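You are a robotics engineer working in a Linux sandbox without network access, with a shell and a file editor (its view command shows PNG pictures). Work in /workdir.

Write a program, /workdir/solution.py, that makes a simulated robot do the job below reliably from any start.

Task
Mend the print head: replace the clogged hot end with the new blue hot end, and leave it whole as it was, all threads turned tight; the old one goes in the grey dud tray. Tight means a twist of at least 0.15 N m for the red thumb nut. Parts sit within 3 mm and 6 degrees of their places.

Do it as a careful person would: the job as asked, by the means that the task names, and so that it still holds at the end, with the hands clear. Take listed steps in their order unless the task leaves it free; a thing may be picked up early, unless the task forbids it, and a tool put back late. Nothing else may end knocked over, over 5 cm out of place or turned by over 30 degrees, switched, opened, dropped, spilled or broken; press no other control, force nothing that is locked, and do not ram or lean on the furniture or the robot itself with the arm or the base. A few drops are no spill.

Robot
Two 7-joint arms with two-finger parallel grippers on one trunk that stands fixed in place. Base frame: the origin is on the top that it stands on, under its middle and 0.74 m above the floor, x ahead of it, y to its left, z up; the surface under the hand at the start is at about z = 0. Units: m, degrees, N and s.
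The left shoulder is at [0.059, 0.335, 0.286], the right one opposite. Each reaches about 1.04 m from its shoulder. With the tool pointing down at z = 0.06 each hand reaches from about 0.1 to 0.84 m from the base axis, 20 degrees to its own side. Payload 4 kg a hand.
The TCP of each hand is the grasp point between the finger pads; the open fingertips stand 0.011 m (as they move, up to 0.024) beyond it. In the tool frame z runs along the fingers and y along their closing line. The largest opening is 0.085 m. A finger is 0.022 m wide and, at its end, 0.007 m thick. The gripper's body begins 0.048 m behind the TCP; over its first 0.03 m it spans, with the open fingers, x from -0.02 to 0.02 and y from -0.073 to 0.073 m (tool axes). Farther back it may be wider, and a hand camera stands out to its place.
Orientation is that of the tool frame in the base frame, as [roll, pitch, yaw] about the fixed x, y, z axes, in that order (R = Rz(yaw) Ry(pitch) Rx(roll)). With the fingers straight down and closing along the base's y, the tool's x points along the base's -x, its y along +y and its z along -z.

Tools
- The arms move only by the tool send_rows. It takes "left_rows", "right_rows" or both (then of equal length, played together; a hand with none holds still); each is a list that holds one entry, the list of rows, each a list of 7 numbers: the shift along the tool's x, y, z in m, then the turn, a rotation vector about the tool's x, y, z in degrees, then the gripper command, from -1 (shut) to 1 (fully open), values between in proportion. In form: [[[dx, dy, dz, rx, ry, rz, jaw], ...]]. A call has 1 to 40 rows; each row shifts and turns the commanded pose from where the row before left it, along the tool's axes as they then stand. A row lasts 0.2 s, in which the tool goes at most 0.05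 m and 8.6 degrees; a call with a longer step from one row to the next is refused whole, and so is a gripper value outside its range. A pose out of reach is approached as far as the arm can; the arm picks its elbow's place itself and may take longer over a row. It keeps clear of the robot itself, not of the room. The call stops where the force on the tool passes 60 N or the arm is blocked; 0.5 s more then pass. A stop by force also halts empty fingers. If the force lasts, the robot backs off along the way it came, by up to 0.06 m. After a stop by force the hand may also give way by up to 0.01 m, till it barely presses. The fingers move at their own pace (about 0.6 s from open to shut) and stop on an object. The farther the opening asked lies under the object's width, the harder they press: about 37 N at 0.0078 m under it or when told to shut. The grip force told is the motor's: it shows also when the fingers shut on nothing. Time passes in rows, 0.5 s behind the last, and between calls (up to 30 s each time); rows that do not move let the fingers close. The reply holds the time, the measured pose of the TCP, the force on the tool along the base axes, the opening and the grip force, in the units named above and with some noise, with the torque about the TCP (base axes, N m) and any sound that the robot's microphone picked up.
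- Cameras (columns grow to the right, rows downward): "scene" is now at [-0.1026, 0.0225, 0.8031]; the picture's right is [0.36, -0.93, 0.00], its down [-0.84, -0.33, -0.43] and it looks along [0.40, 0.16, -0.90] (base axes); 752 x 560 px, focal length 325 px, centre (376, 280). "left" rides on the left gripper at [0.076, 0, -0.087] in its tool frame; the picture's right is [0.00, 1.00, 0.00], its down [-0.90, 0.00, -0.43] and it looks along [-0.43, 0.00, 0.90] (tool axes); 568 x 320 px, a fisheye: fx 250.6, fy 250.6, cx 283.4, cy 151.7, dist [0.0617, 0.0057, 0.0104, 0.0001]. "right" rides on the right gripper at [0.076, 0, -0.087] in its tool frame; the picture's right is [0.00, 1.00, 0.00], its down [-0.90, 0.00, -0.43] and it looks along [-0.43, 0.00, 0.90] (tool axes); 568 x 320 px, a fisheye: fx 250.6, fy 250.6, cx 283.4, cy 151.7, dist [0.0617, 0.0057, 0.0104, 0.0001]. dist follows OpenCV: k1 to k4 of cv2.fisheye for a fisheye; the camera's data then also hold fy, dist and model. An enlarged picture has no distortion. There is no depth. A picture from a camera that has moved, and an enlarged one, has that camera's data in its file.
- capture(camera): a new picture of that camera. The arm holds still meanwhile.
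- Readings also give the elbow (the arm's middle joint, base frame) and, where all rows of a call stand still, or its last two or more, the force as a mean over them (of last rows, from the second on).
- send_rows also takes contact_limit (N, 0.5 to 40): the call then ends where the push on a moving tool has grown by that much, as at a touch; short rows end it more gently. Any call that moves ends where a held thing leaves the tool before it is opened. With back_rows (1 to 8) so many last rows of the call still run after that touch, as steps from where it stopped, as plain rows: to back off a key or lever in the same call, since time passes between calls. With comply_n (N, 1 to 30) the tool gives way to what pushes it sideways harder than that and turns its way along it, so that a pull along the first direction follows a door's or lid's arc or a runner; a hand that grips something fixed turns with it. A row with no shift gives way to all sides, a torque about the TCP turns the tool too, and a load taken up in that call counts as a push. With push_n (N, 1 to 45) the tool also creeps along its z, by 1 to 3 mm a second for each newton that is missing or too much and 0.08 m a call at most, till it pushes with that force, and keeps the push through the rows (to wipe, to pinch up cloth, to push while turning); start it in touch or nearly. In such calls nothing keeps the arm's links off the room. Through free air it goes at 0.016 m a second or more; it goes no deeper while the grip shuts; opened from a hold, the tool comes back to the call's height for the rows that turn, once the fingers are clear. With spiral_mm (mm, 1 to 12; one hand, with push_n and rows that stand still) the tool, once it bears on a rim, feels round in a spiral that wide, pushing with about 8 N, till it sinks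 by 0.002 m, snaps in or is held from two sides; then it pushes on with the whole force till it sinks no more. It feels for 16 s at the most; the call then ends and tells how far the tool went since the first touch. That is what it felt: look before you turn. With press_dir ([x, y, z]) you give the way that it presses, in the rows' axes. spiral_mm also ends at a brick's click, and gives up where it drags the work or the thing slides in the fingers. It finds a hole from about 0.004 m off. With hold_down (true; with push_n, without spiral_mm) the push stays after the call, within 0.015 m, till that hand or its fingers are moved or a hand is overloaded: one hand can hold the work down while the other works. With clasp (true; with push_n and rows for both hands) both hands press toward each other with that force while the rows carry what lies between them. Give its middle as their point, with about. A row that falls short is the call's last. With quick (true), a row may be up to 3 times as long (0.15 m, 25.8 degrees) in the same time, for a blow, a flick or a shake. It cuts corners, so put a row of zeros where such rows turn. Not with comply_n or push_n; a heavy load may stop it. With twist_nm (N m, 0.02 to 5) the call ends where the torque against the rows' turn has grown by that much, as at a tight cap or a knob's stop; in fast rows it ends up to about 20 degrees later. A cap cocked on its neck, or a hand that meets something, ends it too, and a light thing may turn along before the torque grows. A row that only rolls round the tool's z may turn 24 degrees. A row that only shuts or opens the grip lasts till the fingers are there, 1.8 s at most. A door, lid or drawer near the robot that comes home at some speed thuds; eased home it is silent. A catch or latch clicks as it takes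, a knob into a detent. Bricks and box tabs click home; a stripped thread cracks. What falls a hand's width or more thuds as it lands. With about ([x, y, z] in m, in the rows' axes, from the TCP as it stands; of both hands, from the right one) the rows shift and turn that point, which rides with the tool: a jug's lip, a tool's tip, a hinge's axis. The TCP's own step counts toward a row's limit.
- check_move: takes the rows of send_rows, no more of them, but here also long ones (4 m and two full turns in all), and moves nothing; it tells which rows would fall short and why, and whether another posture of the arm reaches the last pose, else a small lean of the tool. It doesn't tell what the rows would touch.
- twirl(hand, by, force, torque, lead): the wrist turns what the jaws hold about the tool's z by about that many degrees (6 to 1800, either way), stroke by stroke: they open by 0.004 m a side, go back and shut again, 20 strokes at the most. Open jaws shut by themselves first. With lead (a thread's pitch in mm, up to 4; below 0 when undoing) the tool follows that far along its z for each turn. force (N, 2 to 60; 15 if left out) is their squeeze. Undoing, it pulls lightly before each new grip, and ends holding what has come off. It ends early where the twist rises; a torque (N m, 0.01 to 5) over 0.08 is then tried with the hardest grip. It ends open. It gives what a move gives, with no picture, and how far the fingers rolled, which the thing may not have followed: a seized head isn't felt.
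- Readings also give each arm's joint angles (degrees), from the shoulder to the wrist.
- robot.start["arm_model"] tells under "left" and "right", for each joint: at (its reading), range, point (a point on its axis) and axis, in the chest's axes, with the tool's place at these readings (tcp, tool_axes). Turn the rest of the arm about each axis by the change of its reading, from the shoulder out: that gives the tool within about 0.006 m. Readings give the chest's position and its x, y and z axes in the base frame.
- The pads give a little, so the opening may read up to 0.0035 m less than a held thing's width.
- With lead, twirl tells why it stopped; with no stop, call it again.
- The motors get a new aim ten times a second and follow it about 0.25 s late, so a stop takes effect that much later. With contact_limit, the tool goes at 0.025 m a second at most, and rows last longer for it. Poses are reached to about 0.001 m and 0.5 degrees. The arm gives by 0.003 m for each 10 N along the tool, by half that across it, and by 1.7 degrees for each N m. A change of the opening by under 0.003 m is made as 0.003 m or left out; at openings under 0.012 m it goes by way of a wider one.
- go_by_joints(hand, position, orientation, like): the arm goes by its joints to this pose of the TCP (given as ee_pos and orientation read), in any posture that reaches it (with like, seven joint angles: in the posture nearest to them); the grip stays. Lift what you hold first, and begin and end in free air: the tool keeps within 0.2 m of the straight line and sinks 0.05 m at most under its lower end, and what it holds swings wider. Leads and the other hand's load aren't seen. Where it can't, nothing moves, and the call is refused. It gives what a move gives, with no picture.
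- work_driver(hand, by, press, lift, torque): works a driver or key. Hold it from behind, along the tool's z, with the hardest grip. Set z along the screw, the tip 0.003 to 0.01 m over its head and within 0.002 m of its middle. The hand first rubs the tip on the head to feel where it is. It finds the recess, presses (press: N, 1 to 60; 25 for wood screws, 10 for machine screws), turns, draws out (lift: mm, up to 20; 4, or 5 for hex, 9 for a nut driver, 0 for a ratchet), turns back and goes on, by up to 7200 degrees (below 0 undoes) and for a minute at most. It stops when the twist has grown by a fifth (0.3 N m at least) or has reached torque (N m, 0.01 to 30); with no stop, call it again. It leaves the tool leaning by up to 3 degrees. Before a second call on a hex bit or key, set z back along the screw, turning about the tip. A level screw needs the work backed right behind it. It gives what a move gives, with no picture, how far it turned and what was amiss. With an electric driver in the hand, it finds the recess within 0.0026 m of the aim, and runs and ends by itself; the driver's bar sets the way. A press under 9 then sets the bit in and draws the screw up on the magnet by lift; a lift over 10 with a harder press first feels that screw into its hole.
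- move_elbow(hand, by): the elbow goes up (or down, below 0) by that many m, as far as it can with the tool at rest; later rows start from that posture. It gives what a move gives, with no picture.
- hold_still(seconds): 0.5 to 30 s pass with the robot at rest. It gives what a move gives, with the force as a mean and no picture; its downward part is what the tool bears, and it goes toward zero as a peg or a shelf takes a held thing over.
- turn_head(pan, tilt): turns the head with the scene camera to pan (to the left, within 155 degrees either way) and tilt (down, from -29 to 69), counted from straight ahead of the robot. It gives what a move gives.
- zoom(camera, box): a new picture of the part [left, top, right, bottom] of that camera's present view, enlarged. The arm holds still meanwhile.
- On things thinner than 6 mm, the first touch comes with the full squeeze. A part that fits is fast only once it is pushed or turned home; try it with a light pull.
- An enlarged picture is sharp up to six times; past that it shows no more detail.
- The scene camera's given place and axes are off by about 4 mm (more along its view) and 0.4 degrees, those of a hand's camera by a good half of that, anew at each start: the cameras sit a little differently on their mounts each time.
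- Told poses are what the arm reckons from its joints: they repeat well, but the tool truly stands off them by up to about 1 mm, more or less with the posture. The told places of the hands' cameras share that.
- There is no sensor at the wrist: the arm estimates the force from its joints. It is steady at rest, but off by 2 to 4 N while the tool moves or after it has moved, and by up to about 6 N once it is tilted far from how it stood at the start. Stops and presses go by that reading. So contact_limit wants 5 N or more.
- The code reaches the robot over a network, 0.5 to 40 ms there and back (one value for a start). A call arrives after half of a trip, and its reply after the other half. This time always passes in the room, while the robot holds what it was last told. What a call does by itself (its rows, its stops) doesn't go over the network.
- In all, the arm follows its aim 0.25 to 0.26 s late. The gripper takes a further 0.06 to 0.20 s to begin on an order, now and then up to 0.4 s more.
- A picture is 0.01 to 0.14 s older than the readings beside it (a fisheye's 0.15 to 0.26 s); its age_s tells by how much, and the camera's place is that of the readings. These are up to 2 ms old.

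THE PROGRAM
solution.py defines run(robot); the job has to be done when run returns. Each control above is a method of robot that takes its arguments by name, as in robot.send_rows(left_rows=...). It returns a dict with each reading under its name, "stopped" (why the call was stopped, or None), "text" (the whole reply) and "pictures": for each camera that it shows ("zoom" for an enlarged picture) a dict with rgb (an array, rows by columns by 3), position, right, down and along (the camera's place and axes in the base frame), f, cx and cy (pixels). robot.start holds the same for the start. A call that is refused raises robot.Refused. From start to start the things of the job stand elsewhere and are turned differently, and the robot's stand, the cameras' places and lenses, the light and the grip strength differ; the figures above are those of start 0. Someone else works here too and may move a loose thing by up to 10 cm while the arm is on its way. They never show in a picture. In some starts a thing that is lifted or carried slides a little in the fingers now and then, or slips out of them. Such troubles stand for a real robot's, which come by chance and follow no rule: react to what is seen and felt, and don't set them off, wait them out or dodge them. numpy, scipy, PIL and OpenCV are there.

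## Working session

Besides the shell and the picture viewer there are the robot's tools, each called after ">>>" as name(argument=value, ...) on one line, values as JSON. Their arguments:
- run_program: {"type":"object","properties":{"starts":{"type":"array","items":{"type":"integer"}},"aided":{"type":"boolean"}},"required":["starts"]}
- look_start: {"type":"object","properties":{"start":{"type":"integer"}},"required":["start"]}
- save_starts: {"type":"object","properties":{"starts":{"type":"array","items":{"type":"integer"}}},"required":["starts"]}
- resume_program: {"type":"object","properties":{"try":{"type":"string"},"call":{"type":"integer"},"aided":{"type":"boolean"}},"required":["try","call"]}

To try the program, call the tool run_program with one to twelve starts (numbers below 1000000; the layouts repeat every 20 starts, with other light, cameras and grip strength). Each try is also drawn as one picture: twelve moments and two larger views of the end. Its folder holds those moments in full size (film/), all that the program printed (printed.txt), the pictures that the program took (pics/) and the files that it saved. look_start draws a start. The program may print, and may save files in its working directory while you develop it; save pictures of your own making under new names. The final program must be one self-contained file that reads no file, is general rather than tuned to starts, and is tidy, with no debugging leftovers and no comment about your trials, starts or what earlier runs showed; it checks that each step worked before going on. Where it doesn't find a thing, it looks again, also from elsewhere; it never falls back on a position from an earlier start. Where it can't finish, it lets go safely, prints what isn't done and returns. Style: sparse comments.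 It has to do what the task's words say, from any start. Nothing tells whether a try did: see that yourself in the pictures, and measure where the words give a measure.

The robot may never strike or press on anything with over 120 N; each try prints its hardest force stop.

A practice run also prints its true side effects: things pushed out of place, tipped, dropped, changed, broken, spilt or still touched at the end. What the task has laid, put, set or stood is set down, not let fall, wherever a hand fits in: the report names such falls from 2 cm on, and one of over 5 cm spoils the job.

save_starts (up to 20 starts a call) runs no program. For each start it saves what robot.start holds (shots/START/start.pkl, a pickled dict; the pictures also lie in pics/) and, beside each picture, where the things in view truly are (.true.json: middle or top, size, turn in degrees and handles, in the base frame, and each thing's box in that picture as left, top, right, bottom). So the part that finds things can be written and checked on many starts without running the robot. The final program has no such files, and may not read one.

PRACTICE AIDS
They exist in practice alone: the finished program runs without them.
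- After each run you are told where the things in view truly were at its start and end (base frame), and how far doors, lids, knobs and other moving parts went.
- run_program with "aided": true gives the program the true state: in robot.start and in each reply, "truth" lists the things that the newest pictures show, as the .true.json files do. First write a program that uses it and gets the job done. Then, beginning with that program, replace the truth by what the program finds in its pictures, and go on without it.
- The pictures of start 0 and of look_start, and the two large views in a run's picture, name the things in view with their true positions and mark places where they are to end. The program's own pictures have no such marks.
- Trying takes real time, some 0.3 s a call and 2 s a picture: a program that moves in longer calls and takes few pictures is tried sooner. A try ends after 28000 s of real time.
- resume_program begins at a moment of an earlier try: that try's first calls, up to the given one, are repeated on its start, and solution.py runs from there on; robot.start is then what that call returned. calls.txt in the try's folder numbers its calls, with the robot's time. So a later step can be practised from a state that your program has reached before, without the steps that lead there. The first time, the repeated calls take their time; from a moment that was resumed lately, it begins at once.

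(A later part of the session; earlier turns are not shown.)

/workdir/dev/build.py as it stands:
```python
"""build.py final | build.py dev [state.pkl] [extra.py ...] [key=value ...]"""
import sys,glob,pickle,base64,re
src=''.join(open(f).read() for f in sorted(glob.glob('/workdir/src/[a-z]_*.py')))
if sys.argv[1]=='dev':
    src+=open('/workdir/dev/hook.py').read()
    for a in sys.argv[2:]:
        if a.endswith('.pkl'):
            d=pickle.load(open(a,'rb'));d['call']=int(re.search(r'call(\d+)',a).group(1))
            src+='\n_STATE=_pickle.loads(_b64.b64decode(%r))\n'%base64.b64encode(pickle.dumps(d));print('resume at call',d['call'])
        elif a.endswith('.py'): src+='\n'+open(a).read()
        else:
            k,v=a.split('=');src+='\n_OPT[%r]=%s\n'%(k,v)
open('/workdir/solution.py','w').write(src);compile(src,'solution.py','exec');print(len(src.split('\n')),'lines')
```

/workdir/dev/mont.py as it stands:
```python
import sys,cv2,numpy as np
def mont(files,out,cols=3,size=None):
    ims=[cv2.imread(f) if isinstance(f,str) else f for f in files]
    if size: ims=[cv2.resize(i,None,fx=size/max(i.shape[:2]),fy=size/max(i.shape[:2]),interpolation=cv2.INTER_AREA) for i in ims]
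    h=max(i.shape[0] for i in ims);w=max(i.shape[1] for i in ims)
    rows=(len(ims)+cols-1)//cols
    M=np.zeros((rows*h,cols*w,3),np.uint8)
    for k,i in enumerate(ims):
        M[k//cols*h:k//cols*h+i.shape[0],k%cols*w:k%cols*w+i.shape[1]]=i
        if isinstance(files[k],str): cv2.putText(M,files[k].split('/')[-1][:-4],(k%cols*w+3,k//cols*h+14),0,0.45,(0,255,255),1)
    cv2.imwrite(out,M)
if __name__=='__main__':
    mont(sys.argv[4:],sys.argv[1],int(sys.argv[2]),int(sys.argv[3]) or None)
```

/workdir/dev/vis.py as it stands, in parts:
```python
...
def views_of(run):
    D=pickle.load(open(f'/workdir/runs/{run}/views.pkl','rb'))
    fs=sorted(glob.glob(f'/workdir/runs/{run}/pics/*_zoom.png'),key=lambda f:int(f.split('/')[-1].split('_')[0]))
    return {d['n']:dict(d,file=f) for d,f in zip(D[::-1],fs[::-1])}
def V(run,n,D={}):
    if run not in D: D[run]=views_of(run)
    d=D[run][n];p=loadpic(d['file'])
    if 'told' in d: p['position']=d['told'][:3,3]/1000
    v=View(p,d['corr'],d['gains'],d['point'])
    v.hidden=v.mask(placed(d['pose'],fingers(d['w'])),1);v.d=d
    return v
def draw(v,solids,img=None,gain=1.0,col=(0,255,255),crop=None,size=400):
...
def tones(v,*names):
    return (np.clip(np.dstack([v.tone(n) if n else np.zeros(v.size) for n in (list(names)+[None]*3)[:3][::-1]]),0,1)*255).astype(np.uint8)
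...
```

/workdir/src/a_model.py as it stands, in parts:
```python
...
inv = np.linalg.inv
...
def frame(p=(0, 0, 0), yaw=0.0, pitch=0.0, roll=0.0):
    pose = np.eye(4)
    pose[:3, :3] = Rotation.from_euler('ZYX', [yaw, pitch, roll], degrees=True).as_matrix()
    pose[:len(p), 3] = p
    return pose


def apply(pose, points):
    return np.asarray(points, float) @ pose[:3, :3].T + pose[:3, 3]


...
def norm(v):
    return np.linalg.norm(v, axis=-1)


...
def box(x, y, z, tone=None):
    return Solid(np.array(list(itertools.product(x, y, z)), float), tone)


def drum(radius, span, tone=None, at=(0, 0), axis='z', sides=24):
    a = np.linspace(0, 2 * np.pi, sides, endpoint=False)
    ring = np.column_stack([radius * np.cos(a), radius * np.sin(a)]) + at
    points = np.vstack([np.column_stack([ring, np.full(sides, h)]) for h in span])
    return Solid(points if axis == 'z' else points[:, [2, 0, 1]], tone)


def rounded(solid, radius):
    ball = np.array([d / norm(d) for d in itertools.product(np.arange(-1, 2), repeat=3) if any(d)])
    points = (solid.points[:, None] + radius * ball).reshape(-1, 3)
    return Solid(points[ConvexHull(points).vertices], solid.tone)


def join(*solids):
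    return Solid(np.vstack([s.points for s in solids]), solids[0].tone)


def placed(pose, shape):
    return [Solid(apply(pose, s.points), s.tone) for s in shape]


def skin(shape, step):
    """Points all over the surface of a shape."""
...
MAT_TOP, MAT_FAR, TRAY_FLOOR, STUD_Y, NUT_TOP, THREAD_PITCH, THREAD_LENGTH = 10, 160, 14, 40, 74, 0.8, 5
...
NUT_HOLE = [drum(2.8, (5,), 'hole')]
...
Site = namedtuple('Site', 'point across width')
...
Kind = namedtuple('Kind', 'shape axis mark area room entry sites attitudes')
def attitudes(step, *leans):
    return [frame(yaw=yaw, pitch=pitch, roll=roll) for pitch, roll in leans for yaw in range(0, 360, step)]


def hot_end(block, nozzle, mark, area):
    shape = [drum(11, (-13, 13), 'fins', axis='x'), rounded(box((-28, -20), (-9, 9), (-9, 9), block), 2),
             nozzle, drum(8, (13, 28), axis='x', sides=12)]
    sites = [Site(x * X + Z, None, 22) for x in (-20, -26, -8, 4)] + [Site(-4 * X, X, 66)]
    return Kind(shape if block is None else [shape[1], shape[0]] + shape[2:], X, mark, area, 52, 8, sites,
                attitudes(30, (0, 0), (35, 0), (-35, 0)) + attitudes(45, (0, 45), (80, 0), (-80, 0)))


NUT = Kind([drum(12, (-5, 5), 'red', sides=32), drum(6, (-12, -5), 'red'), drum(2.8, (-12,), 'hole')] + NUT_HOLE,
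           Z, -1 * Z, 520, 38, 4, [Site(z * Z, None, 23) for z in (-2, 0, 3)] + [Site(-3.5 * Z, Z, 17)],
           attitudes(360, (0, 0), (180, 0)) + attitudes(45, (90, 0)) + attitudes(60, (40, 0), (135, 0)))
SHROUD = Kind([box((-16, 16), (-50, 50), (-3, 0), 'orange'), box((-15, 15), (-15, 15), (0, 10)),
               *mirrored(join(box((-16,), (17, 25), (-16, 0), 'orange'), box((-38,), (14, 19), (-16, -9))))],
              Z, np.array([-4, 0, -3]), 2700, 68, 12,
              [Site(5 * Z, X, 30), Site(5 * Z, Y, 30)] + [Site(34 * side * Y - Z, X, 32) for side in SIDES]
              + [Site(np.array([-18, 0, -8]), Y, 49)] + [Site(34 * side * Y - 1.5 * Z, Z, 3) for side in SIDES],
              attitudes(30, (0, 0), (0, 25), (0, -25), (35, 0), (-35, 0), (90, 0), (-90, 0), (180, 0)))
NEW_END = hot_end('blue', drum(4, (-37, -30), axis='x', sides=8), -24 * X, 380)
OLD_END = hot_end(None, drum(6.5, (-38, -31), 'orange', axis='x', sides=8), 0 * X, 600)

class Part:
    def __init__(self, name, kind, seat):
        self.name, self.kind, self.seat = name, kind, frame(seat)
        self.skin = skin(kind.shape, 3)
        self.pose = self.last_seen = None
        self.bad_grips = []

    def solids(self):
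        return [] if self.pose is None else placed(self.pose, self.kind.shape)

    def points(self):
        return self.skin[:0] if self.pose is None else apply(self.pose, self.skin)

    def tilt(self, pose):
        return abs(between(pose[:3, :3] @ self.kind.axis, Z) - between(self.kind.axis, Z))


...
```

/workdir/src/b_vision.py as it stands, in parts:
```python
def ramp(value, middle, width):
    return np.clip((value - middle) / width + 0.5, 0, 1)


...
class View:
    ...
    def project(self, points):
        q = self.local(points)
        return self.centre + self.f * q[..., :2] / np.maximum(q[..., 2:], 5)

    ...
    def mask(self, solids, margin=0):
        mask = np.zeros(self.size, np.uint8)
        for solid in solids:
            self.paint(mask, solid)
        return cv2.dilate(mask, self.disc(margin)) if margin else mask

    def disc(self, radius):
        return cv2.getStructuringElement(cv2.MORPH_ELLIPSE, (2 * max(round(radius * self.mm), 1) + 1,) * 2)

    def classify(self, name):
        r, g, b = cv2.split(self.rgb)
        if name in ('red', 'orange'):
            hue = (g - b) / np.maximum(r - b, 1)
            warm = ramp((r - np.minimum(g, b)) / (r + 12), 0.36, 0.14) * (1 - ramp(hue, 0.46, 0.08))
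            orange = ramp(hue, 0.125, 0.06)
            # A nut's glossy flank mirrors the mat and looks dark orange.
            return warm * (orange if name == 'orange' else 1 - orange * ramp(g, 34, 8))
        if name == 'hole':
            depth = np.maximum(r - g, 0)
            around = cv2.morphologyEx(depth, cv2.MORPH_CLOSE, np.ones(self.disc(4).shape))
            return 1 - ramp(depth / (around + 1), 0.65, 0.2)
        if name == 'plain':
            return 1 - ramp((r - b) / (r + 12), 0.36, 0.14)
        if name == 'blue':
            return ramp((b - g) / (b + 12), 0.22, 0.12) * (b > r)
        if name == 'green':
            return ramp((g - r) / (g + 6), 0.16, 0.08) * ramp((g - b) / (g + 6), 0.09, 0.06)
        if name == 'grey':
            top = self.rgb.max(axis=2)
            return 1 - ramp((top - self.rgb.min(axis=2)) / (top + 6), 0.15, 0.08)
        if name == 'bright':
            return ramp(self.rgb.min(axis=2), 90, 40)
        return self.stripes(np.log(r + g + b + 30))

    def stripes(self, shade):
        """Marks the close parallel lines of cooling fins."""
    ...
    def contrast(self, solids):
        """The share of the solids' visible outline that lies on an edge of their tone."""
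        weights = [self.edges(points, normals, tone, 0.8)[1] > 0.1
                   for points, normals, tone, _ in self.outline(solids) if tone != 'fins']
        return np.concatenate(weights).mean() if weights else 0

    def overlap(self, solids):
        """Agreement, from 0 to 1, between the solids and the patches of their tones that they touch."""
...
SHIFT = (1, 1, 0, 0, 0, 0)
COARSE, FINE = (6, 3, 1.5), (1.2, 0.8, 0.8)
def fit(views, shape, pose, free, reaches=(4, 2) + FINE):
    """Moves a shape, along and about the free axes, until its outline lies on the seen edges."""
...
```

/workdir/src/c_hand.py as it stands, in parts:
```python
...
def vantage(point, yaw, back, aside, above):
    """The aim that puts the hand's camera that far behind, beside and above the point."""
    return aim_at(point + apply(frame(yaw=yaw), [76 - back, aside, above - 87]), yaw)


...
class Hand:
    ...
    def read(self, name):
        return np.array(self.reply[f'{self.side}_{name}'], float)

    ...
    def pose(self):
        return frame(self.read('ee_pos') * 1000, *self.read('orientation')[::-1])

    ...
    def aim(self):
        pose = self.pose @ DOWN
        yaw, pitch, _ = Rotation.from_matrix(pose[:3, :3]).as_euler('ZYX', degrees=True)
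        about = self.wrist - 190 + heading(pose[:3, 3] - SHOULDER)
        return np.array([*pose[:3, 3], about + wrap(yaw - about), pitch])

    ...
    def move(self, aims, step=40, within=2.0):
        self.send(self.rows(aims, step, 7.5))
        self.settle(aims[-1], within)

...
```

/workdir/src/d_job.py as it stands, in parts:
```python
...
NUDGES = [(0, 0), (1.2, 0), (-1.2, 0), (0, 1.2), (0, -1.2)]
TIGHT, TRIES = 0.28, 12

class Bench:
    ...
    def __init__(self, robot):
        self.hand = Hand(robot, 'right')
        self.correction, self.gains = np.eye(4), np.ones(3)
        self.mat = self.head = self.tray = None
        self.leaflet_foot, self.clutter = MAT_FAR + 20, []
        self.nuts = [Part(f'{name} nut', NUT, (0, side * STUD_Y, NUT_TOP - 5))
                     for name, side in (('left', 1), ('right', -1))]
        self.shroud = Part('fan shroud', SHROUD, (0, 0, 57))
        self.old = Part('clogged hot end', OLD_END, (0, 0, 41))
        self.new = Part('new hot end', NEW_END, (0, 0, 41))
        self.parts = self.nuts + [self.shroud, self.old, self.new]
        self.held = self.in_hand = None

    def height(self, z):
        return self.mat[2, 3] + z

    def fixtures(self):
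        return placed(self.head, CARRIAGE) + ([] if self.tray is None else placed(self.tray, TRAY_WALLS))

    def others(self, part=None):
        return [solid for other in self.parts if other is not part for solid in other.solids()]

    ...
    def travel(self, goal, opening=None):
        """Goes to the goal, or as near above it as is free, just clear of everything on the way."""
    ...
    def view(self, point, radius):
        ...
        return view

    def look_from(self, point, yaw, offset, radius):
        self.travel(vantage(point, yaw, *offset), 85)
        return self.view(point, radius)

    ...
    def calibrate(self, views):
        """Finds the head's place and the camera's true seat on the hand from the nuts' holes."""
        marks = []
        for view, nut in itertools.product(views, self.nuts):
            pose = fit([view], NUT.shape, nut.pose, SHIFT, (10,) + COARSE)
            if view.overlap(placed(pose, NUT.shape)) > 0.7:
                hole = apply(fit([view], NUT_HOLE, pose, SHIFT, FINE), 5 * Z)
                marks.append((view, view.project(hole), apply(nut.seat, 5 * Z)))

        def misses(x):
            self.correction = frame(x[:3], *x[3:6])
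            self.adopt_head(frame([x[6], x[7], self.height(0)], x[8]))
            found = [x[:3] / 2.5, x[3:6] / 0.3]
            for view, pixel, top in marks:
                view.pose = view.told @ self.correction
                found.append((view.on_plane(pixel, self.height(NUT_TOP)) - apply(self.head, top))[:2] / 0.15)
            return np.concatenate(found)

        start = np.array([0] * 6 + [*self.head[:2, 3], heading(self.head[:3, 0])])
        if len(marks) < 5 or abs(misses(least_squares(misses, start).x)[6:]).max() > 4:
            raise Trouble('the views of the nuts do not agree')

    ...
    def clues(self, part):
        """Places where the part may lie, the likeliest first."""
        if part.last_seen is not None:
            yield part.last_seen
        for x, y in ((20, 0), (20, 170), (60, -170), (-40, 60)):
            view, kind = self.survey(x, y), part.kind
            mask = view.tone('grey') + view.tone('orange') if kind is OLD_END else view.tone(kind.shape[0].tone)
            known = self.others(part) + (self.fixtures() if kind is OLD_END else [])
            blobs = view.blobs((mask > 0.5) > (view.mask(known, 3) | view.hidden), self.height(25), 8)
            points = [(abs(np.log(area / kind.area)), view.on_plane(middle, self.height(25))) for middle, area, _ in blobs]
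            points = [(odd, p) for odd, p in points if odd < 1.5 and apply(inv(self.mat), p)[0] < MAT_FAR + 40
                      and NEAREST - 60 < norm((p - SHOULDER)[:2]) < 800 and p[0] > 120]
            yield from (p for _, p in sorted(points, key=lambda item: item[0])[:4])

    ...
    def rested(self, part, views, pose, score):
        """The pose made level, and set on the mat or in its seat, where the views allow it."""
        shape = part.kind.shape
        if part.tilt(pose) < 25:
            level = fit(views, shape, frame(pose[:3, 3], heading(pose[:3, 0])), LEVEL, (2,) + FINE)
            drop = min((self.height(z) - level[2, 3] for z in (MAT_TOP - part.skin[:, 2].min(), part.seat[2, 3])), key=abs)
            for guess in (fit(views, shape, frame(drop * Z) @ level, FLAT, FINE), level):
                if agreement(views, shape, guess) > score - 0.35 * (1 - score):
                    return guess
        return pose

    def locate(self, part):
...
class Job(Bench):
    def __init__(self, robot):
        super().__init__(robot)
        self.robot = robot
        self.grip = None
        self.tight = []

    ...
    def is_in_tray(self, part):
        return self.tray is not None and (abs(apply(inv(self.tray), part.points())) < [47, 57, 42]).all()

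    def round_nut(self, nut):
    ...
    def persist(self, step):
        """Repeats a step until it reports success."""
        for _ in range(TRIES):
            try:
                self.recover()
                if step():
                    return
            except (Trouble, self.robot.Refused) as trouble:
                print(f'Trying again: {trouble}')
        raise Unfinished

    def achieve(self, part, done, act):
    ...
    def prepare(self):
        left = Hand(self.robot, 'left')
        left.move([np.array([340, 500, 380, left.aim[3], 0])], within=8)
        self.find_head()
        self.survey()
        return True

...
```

View /workdir/v/a.png

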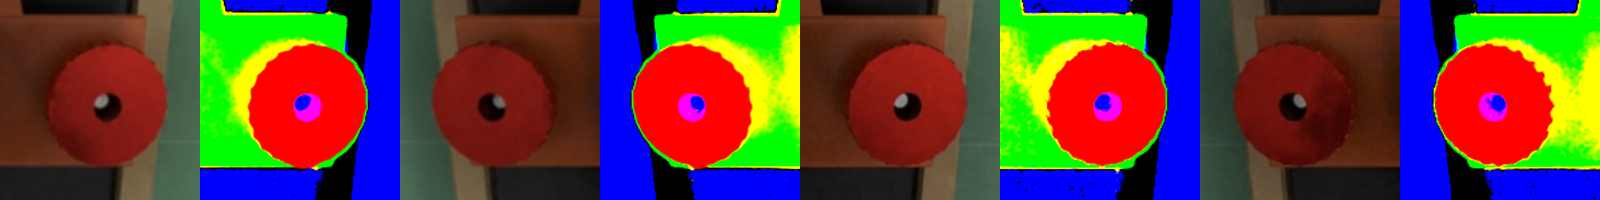

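```bash
cd /workdir; cp -r src src_c3; python - <<'E'
import re
p='/workdir/src/b_vision.py'; s=open(p).read()
old=s[s.index("        if name in ('red', 'orange'):"):s.index("        if name == 'hole':")]
new='''        if name in ('red', 'orange'):
            hue, depth = (g - 1.06 * b) / np.maximum(r - b, 1), (r - np.minimum(g, b)) / (r + 12)
            beyond_red = ramp(hue, 0.11, 0.06)
            if name == 'orange':
                return ramp(depth, 0.36, 0.14) * beyond_red * (1 - ramp(hue, 0.41, 0.08))
            # A nut's glossy flank mirrors the mat and shows as a thin, dark orange band.
            orange = self.tone('orange')
            flank = cv2.morphologyEx(orange, cv2.MORPH_TOPHAT, np.ones(self.disc(4).shape)) * (1 - ramp(g, 34, 8))
            return np.minimum(ramp(depth, 0.26, 0.1) * (1 - beyond_red) + flank, 1)
'''
s=s.replace(old,new); open(p,'w').write(s)
E
cat > dev/ev.py <<'E'
"""overlap at the fitted true pose, for all recorded views"""
import os
exec(open('/workdir/dev/vis.py').read())
if os.environ.get('SRC'):
    for f in sorted(glob.glob(os.environ['SRC']+'/[a-z]_*.py')): exec(open(f).read())
from multiprocessing import Pool
KINDS={'red thumb nut':NUT,'orange fan shroud':SHROUD,'clogged hot end':OLD_END,'new blue hot end':NEW_END}
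def tpose(t):
    k=KINDS[t['name']]; sk=np.vstack([s.points for s in k.shape]); mid=(sk.min(0)+sk.max(0))/2
    T=frame(np.array(t['centre'])*1000,t['yaw']+90); return T@frame(-mid)
def job(a):
    run,n=a; v=V(run,n); out=[]
    if v.d['w']<80 or v.mm<2.5: return out
    for t in v.d['truth']:
        if t['name'] in names and 'centre' in t and t['tilt']<5:
            T=tpose(t)
            if norm((T[:3,3]-v.d['point'])[:2])>(50 if t['name']=='red thumb nut' else 25): continue
            k=KINDS[t['name']]
            if k is not NUT:
                others=[s for u in v.d['truth'] if u['name'] in KINDS and u is not t and 'centre' in u and u['centre'][2]>t['centre'][2] for s in placed(tpose(u),KINDS[u['name']].shape)]
                if any(norm((s.points.mean(0)-T[:3,3])[:2])<60 for s in others): continue
            P=fit([v],k.shape,frame((1.5,-1.5,0))@T,SHIFT,(6,3,1.5)+FINE)
            out.append((run,n,t['name'],round(T[2,3]),v.overlap(placed(P,k.shape)),(P-T)[:2,3]))
    return out
names=[n for n in KINDS if any(a in n for a in sys.argv[1].split(','))]
runs=[r.split('/')[-1] for p in sys.argv[2:] for r in sorted(glob.glob(f'/workdir/runs/{p}*'))]
with Pool(8) as P: R=[x for o in P.map(job,[(r,n) for r in runs for n in sorted(views_of(r))],4) for x in o]
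pickle.dump(R,open('/workdir/v/ev.pkl','wb'))
for name in names:
  for hi in (0,1):
    S=[x for x in R if x[2]==name and (x[3]>35)==hi]
    if not S: continue
    o=np.array([x[4] for x in S]); e=np.array([x[5]-np.median([y[5] for y in S if y[0]==x[0]],axis=0) for x in S])
    print(name,'high' if hi else 'low',len(S),'overlap',np.percentile(o,[0,5,25,50]),'err',np.percentile(norm(e),[50,95,100]),[(x[0],x[1],round(x[4],2)) for x in sorted(S,key=lambda x:x[4])[:4]])
E
nproc; SRC=/workdir/src_c3 python dev/ev.py nut,shroud,end 017 018; python dev/ev.py nut,shroud,end 017 018
```

```text
2
red thumb nut low 52 overlap [0.81 0.82 0.84 0.85] err [0.38 0.76 1.27] [('017_start10', 433, np.float64(0.81)), ('017_start10', 77, np.float64(0.81)), ('017_start10', 530, np.float64(0.81)), ('017_start7', 91, np.float64(0.82))]
red thumb nut high 102 overlap [0.57 0.72 0.87 0.89] err [0.82 3.68 5.21] [('018_start28', 16, np.float64(0.57)), ('017_start10', 8, np.float64(0.62)), ('018_start25', 8, np.float64(0.7)), ('018_start31', 8, np.float64(0.7))]
orange fan shroud low 40 overlap [0.88 0.88 0.88 0.89] err [0.31 0.75 0.86] [('017_start0', 350, np.float64(0.88)), ('017_start7', 479, np.float64(0.88)), ('017_start0', 201, np.float64(0.88)), ('017_start7', 404, np.float64(0.88))]
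orange fan shroud high 24 overlap [0.82 0.83 0.86 0.87] err [0.36 0.67 0.75] [('017_start3', 162, np.float64(0.82)), ('018_start37', 189, np.float64(0.83)), ('018_start25', 164, np.float64(0.83)), ('017_start0', 176, np.float64(0.83))]
clogged hot end low 18 overlap [0.7  0.71 0.72 0.75] err [0.55 1.03 1.19] [('017_start7', 234, np.float64(0.7)), ('018_start25', 219, np.float64(0.71)), ('018_start25', 500, np.float64(0.71)), ('018_start37', 246, np.float64(0.71))]
clogged hot end high 14 overlap [0.6  0.63 0.65 0.67] err [0.52 1.17 1.45] [('017_start7', 205, np.float64(0.6)), ('017_start0', 206, np.float64(0.64)), ('018_start37', 216, np.float64(0.64)), ('017_start10', 180, np.float64(0.65))]
new blue hot end low 32 overlap [0.58 0.78 0.85 0.88] err [0.66 2.18 2.44] [('017_start10', 224, np.float64(0.58)), ('017_start3', 242, np.float64(0.71)), ('017_start10', 277, np.float64(0.83)), ('017_start10', 260, np.float64(0.84))]
new blue hot end high 10 overlap [0.8  0.8  0.81 0.84] err [0.25 0.33 0.33] [('018_start37', 287, np.float64(0.8)), ('017_start10', 346, np.float64(0.81)), ('017_start0', 341, np.float64(0.81)), ('018_start25', 264, np.float64(0.82))]
red thumb nut low 52 overlap [0.81 0.82 0.84 0.86] err [0.39 0.76 1.16] [('017_start10', 147, np.float64(0.81)), ('017_start10', 77, np.float64(0.82)), ('017_start10', 530, np.float64(0.82)), ('017_start10', 433, np.float64(0.82))]
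red thumb nut high 102 overlap [0.79 0.83 0.85 0.87] err [0.86 3.58 5.22] [('017_start7', 8, np.float64(0.79)), ('017_start3', 15, np.float64(0.79)), ('018_start28', 16, np.float64(0.81)), ('018_start31', 12, np.float64(0.81))]
orange fan shroud low 40 overlap [0.88 0.88 0.88 0.89] err [0.31 0.75 0.87] [('017_start0', 350, np.float64(0.88)), ('017_start7', 479, np.float64(0.88)), ('017_start0', 201, np.float64(0.88)), ('017_start0', 362, np.float64(0.88))]
orange fan shroud high 24 overlap [0.82 0.83 0.86 0.87] err [0.36 0.68 0.75] [('017_start3', 162, np.float64(0.82)), ('018_start37', 189, np.float64(0.83)), ('017_start0', 176, np.float64(0.83)), ('018_start25', 164, np.float64(0.83))]
clogged hot end low 18 overlap [0.7  0.71 0.72 0.75] err [0.55 1.03 1.19] [('017_start7', 234, np.float64(0.7)), ('018_start25', 219, np.float64(0.71)), ('018_start25', 500, np.float64(0.71)), ('018_start37', 246, np.float64(0.71))]
clogged hot end high 14 overlap [0.58 0.62 0.65 0.67] err [0.52 1.19 1.51] [('017_start7', 205, np.float64(0.58)), ('017_start0', 206, np.float64(0.64)), ('018_start37', 216, np.float64(0.64)), ('017_start10', 180, np.float64(0.65))]
new blue hot end low 32 overlap [0.58 0.78 0.85 0.88] err [0.66 2.18 2.44] [('017_start10', 224, np.float64(0.58)), ('017_start3', 242, np.float64(0.71)), ('017_start10', 277, np.float64(0.83)), ('017_start10', 260, np.float64(0.84))]
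new blue hot end high 10 overlap [0.8  0.8  0.81 0.84] err [0.25 0.33 0.33] [('018_start37', 287, np.float64(0.8)), ('017_start10', 346, np.float64(0.81)), ('017_start0', 341, np.float64(0.81)), ('018_start25', 264, np.float64(0.82))]
```

```bash
cd /workdir; cat > dev/t2.py <<'E'
exec(open('/workdir/dev/ev.py').read().split("def job")[0])
R=[x for x in pickle.load(open('v/ev.pkl','rb')) if x[2]=='clogged hot end']
R=sorted(R,key=lambda x:x[4]); R=R[:2]+R[5:6]+R[-9:-8]+R[-4:-3]+R[-1:]
ims=[[],[],[]]
for run,n,name,z,o,e in R:
    v=V(run,n); t=[t for t in v.d['truth'] if t['name']==name][0]; T=frame(e)@tpose(t)
    S=placed(T,OLD_END.shape)
    ims[0].append(draw(v,S,crop=48,size=300,col=None,gain=1.6)); ims[1].append(draw(v,S,crop=48,size=300,gain=1.6))
    ims[2].append(draw(v,S,img=tones(v,'fins','orange','grey'),crop=48,size=300))
    print(run,n,o)
mont(sum(ims,[]),'v/a.png',6,300)
E
python dev/t2.py
```

```text
017_start7 205 0.5764800686103472
017_start0 206 0.6440383459645165
018_start25 188 0.6520820481153243
017_start7 231 0.750374984475778
018_start25 497 0.7705628776695564
018_start37 499 0.7850117678267824
```

View /workdir/v/a.png

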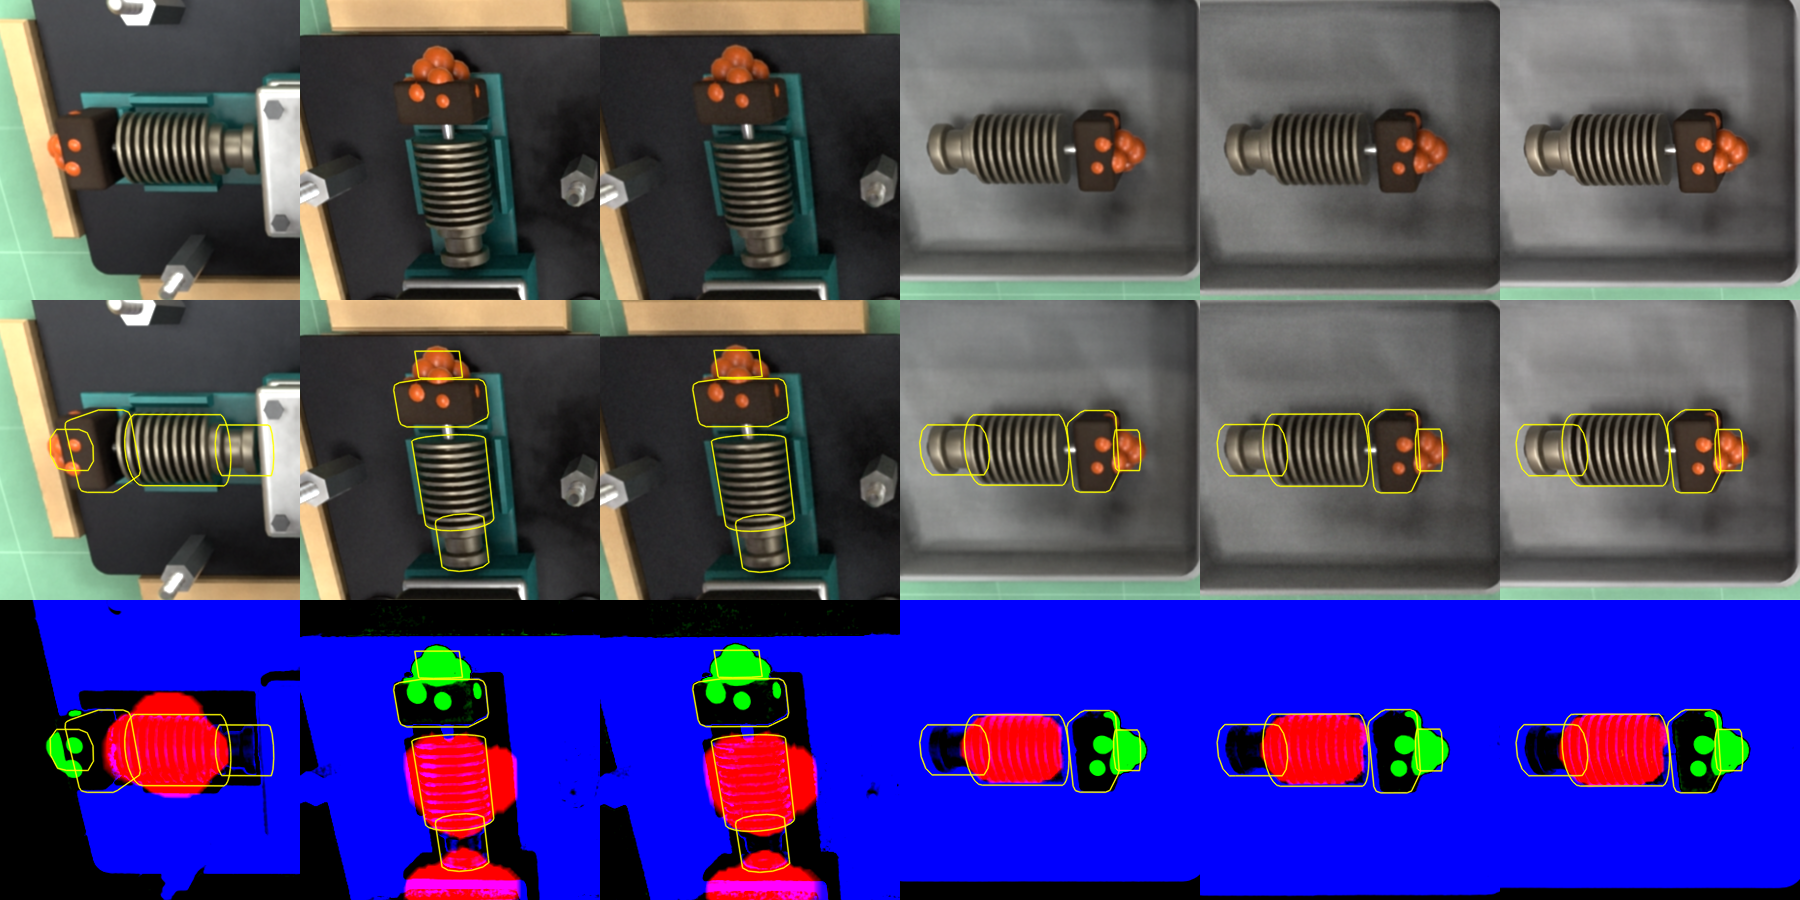

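```bash
cd /workdir; cat > dev/t3.py <<'E'
exec(open('/workdir/dev/ev.py').read().split("def job")[0])
R=[x for x in pickle.load(open('v/ev.pkl','rb')) if x[2]=='clogged hot end']
ims=[]
for run,n,name,z,o,e in R[::3]:
    v=V(run,n); t=[t for t in v.d['truth'] if t['name']==name][0]; T=frame(e)@tpose(t)
    S=placed(T,OLD_END.shape)
    r,g,b=cv2.split(v.rgb); depth=(r-np.minimum(g,b))/(r+12); hue=(g-1.06*b)/np.maximum(r-b,1)
    out=[]
    for s in (S[1],S[0],S[3]):
        m=(cv2.erode(v.mask([s]),v.disc(2.5))>0)&(v.tone('orange')<.1)
        out.append('%s d%s h%s'%(np.median(v.rgb[m],axis=0).round(),np.percentile(depth[m],[10,50,90]),np.percentile(hue[m],[10,50,90])))
    print(run[4:],n,' | '.join(out))
    tone=ramp(depth,0.2,0.08)*(1-ramp(hue,0.41,0.08))
    tone=cv2.morphologyEx(cv2.medianBlur(tone.astype(np.float32),5),cv2.MORPH_OPEN,v.disc(1.2))
    ims+=[draw(v,S,crop=55,size=250,col=None,gain=1.6),draw(v,S,img=(np.dstack([tone]*3)*255).astype(np.uint8),crop=55,size=250,col=None)]
mont(ims,'v/a.png',8,250)
E
python dev/t3.py
```

```text
start0 206 [37. 29. 24.] d[0.25 0.27 0.3 ] h[0.26 0.31 0.36] | [40. 37. 30.] d[0.1  0.16 0.3 ] h[0.32 0.49 1.01] | [52. 48. 42.] d[0.14 0.17 0.27] h[0.25 0.4  0.56]
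start0 235 [21. 17. 13.] d[0.08 0.21 0.29] h[0.05 0.31 0.49] | [44. 40. 33.] d[0.14 0.19 0.29] h[0.32 0.4  0.51] | [65. 60. 51.] d[0.07 0.18 0.21] h[-0.08  0.39  0.45]
start10 208 [35. 28. 23.] d[0.23 0.26 0.29] h[0.26 0.32 0.37] | [38. 35. 28.] d[0.13 0.19 0.32] h[0.34 0.45 0.56] | [69. 64. 56.] d[0.13 0.17 0.25] h[0.35 0.41 0.5 ]
start10 217 [51. 42. 35.] d[0.22 0.25 0.27] h[0.25 0.3  0.36] | [54. 50. 43.] d[0.12 0.17 0.29] h[0.33 0.43 0.53] | [80. 74. 64.] d[0.14 0.17 0.21] h[0.35 0.42 0.48]
start3 216 [35. 28. 22.] d[0.25 0.28 0.31] h[0.28 0.36 0.44] | [42. 38. 31.] d[0.13 0.19 0.35] h[0.31 0.46 0.6 ] | [64. 60. 51.] d[0.14 0.17 0.27] h[0.29 0.42 0.53]
start7 202 [42. 35. 29.] d[0.22 0.24 0.26] h[0.26 0.31 0.37] | [39. 37. 30.] d[0.09 0.15 0.22] h[0.36 0.55 1.37] | [54. 52. 45.] d[0.15 0.16 0.22] h[0.35 0.41 0.64]
start7 231 [36. 29. 24.] d[0.23 0.25 0.27] h[0.26 0.31 0.35] | [41. 38. 31.] d[0.15 0.18 0.25] h[0.37 0.47 0.6 ] | [72. 67. 57.] d[0.15 0.17 0.22] h[0.36 0.42 0.52]
start25 191 [41. 34. 28.] d[0.23 0.24 0.27] h[0.22 0.29 0.36] | [39. 37. 30.] d[0.1  0.16 0.24] h[0.35 0.51 1.33] | [56. 52. 45.] d[0.16 0.18 0.22] h[0.3  0.39 0.56]
start25 497 [34. 27. 22.] d[0.23 0.25 0.28] h[0.24 0.3  0.36] | [38. 34. 28.] d[0.16 0.19 0.27] h[0.35 0.44 0.57] | [65. 60. 51.] d[0.16 0.18 0.24] h[0.33 0.4  0.49]
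start37 219 [46. 36. 30.] d[0.25 0.26 0.28] h[0.24 0.29 0.33] | [39. 36. 29.] d[0.11 0.17 0.3 ] h[0.3  0.49 1.08] | [62. 58. 49.] d[0.15 0.18 0.28] h[0.28 0.37 0.53]
start37 499 [41. 32. 26.] d[0.25 0.27 0.29] h[0.25 0.29 0.33] | [39. 34. 28.] d[0.15 0.21 0.3 ] h[0.3  0.4  0.51] | [74. 67. 58.] d[0.15 0.18 0.25] h[0.31 0.36 0.47]
```

View /workdir/v/a.png

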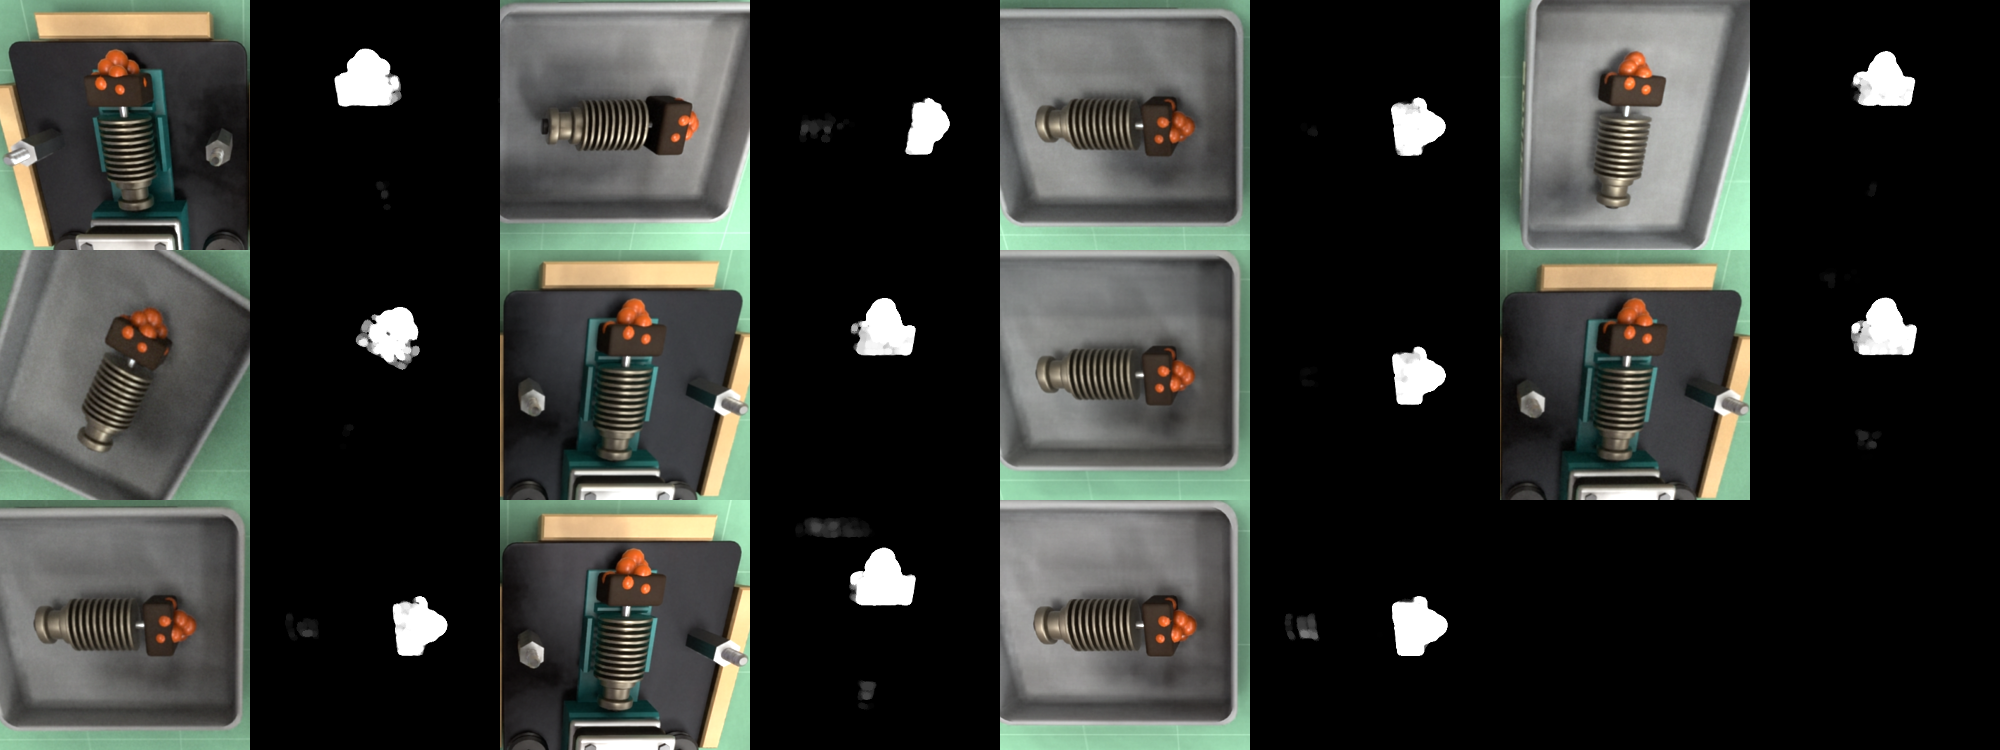

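```bash
cd /workdir; python - <<'E'
p='/workdir/src/b_vision.py'; s=open(p).read()
s=s.replace("""        if name == 'hole':
""","""        if name == 'burnt':
            r, g, b = cv2.split(cv2.GaussianBlur(self.rgb, (0, 0), 0.2 * self.mm))
            hue = (g - 1.06 * b) / np.maximum(r - b, 1)
            return ramp((r - g) / (r + 6), 0.125, 0.06) * ramp(hue, 0.11, 0.06) * (1 - ramp(hue, 0.44, 0.08))
        if name == 'hole':
""")
s=s.replace("return self.stripes(np.log(r + g + b + 30))","return self.stripes(np.log(r + g + b + 30)) * (1 - ramp((g - r) / (g + 20), 0.1, 0.08))")
open(p,'w').write(s)
p='/workdir/src/a_model.py'; s=open(p).read()
old=s[s.index("def hot_end("):s.index("NUT = Kind")]
new='''def hot_end(tone, nozzle):
    shape = [rounded(box((-28, -20), (-9, 9), (-9, 9), tone), 2), drum(11, (-13, 13), 'fins', axis='x'),
             nozzle, drum(8, (13, 28), axis='x', sides=12)]
    sites = [Site(x * X + Z, None, 22) for x in (-20, -26, -8, 4)] + [Site(-4 * X, X, 66)]
    return Kind(shape, X, -25 * X, 400, 52, 8, sites,
                attitudes(30, (0, 0), (35, 0), (-35, 0)) + attitudes(45, (0, 45), (80, 0), (-80, 0)))


'''
s=s.replace(old,new)
old=s[s.index("NEW_END = "):s.index("\n\nclass Part")]
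new='''NEW_END = hot_end('blue', drum(4, (-37, -30), axis='x', sides=8))
OLD_END = hot_end('burnt', join(*(drum(r, (x,), 'burnt', axis='x', sides=12) for x, r in ((-30, 7), (-34, 6), (-39, 2.5)))))
'''
s=s.replace(old,new); open(p,'w').write(s)
E
python dev/ev.py end 017 018; sed -i "s/'fins','orange','grey'/'fins','burnt'/" dev/t2.py; python dev/t2.py
```

```text
clogged hot end low 18 overlap [0.72 0.73 0.75 0.82] err [0.43 0.62 0.78] [('017_start7', 234, np.float64(0.72)), ('018_start25', 219, np.float64(0.73)), ('018_start25', 500, np.float64(0.74)), ('017_start0', 235, np.float64(0.74))]
clogged hot end high 14 overlap [0.74 0.75 0.77 0.78] err [0.32 0.71 1.1 ] [('017_start7', 205, np.float64(0.74)), ('017_start7', 208, np.float64(0.76)), ('017_start3', 188, np.float64(0.76)), ('017_start7', 199, np.float64(0.77))]
new blue hot end low 32 overlap [0.52 0.64 0.71 0.74] err [0.66 2.17 2.46] [('017_start10', 224, np.float64(0.52)), ('017_start3', 242, np.float64(0.59)), ('017_start10', 227, np.float64(0.68)), ('017_start10', 274, np.float64(0.69))]
new blue hot end high 10 overlap [0.7  0.71 0.73 0.74] err [0.24 0.33 0.33] [('017_start0', 344, np.float64(0.7)), ('017_start0', 341, np.float64(0.72)), ('018_start37', 290, np.float64(0.73)), ('018_start37', 287, np.float64(0.73))]
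017_start7 234 0.723350527524123
018_start25 219 0.7298279384631435
018_start37 246 0.7540819326424175
017_start10 214 0.8309123159213354
018_start25 216 0.8594164280966968
018_start37 499 0.881043149163716
```

View /workdir/v/a.png

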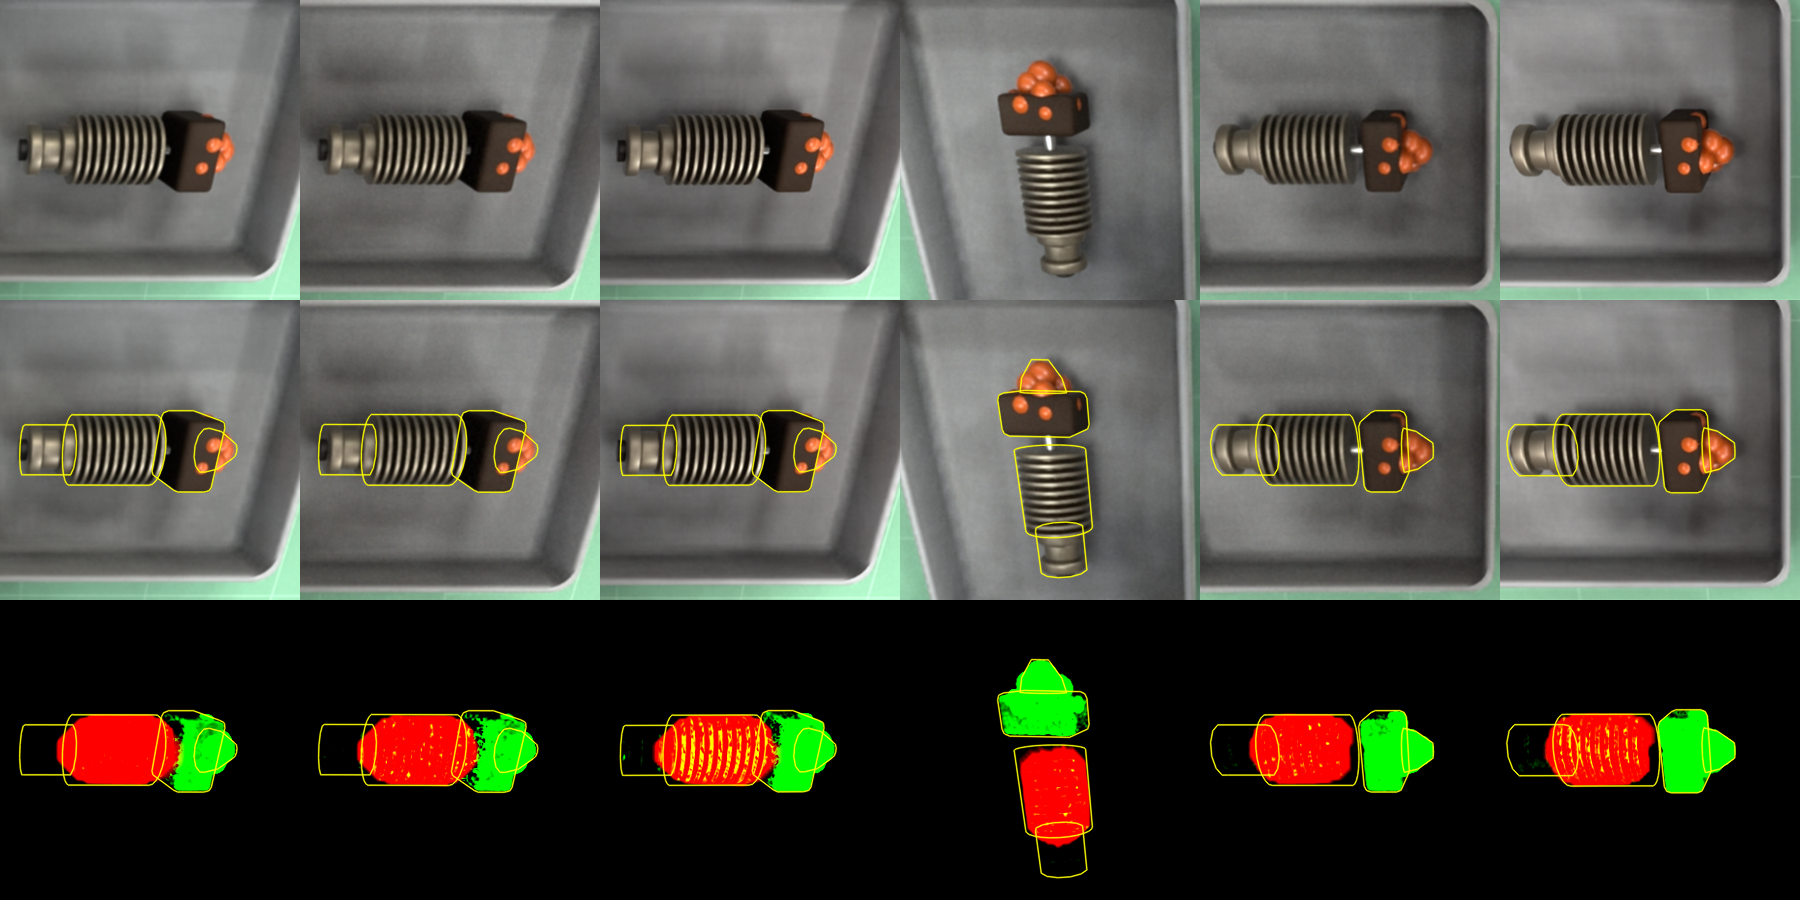

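```bash
cd /workdir; sed -i 's|(1 - ramp((g - r) / (g + 20), 0.1, 0.08))|(1 - ramp((b - r) / (b + 30), 0.3, 0.1))|; s|ramp((r - g) / (r + 6), 0.125, 0.06)|ramp((r - g) / (r + 3), 0.125, 0.06)|' src/b_vision.py; python dev/ev.py end 017 018
```

```text
clogged hot end low 18 overlap [0.74 0.74 0.76 0.83] err [0.42 0.6  0.76] [('017_start7', 234, np.float64(0.74)), ('018_start25', 219, np.float64(0.74)), ('018_start25', 500, np.float64(0.75)), ('017_start0', 235, np.float64(0.75))]
clogged hot end high 14 overlap [0.76 0.79 0.83 0.85] err [0.3  0.71 1.01] [('017_start7', 205, np.float64(0.76)), ('017_start3', 188, np.float64(0.81)), ('017_start0', 209, np.float64(0.81)), ('018_start25', 191, np.float64(0.83))]
new blue hot end low 32 overlap [0.58 0.78 0.88 0.89] err [0.66 2.18 2.44] [('017_start10', 224, np.float64(0.58)), ('017_start3', 242, np.float64(0.71)), ('017_start10', 274, np.float64(0.84)), ('017_start10', 227, np.float64(0.85))]
new blue hot end high 10 overlap [0.83 0.83 0.84 0.85] err [0.27 0.33 0.33] [('018_start25', 267, np.float64(0.83)), ('017_start0', 344, np.float64(0.83)), ('018_start37', 290, np.float64(0.84)), ('017_start0', 341, np.float64(0.85))]
```

```bash
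cd /workdir; python - <<'E'
p='/workdir/src/d_job.py'; s=open(p).read()
def rep(a,b):
    global s
    assert s.count(a)==1,a
    s=s.replace(a,b)
rep("""            if view.overlap(placed(pose, NUT.shape)) > 0.7:
                hole = apply(fit([view], NUT_HOLE, pose, SHIFT, FINE), 5 * Z)
                marks.append((view, view.project(hole), apply(nut.seat, 5 * Z)))
""","""            hole = fit([view], NUT_HOLE, pose, SHIFT, (2,) + FINE)
            if view.overlap(placed(pose, NUT.shape)) > 0.4 and view.contrast(placed(hole, NUT_HOLE)) > 0.8:
                marks.append((view, view.project(apply(hole, 5 * Z)), apply(nut.seat, 5 * Z)))
""")
rep("""        self.held = self.in_hand = None

""","""        self.held = self.in_hand = None
        self.setbacks = 0

""")
rep("""        self.travel(vantage(point, yaw, *offset), 85)
""","""        sidestep = SIDESTEPS[self.setbacks % len(SIDESTEPS)]
        self.travel(vantage(point, yaw, *np.add(offset, sidestep)), 85)
""")
rep("""TIGHT, TRIES""","""SIDESTEPS = [(0, 0, 0), (8, 15, 0), (8, -15, 0), (-10, 0, 10), (20, 0, 10)]
TIGHT, TRIES""")
rep("""            mask = view.tone('grey') + view.tone('orange') if kind is OLD_END else view.tone(kind.shape[0].tone)
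            known = self.others(part) + (self.fixtures() if kind is OLD_END else [])
            blobs = view.blobs((mask > 0.5) > (view.mask(known, 3) | view.hidden), self.height(25), 8)
""","""            mask = (view.tone(kind.shape[0].tone) > 0.5) > (view.mask(self.others(part), 3) | view.hidden)
            blobs = view.blobs(mask, self.height(25), 8)
""")
rep("""            drop = min((self.height(z) - level[2, 3] for z in (MAT_TOP - part.skin[:, 2].min(), part.seat[2, 3])), key=abs)
""","""            floor = TRAY_FLOOR if self.tray_holds(pose[:3, 3]) else MAT_TOP
            drop = min((self.height(z) - level[2, 3] for z in (floor - part.skin[:, 2].min(), part.seat[2, 3])), key=abs)
""")
rep("""    def others(self, part=None):""","""    def tray_holds(self, points):
        return self.tray is not None and (abs(apply(inv(self.tray), points)) < [47, 57, 42]).all()

    def others(self, part=None):""")
rep("""        return self.tray is not None and (abs(apply(inv(self.tray), part.points())) < [47, 57, 42]).all()
""","""        return self.tray_holds(part.points())
""")
rep("""        self.robot = robot
        self.grip = None
""","""        self.robot, self.idle_hand = robot, Hand(robot, 'left')
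        self.grip = None
""")
rep("""        left = Hand(self.robot, 'left')
        left.move([np.array([340, 500, 380, left.aim[3], 0])], within=8)
""","""        if self.idle_hand.aim[1] < 430:
            self.idle_hand.move([np.array([340, 500, 380, self.idle_hand.aim[3], 0])], within=8)
""")
rep("""        for _ in range(TRIES):
            try:""","""        self.setbacks = 0
        for _ in range(TRIES):
            try:""")
rep("""                print(f'Trying again: {trouble}')
""","""                print(f'Trying again: {trouble}')
                self.setbacks += 1
""")
open(p,'w').write(s)
E
cat > dev/quick.py <<'E'

def _steps(self):
    yield 'prep', self.prepare
    for p in (self.nuts[0], self.shroud, self.new):
        yield 'look', functools.partial(lambda p: self.locate(p) or True, p)
Job.steps = _steps
E
python dev/build.py dev dev/quick.py
```

```text
1349 lines
```

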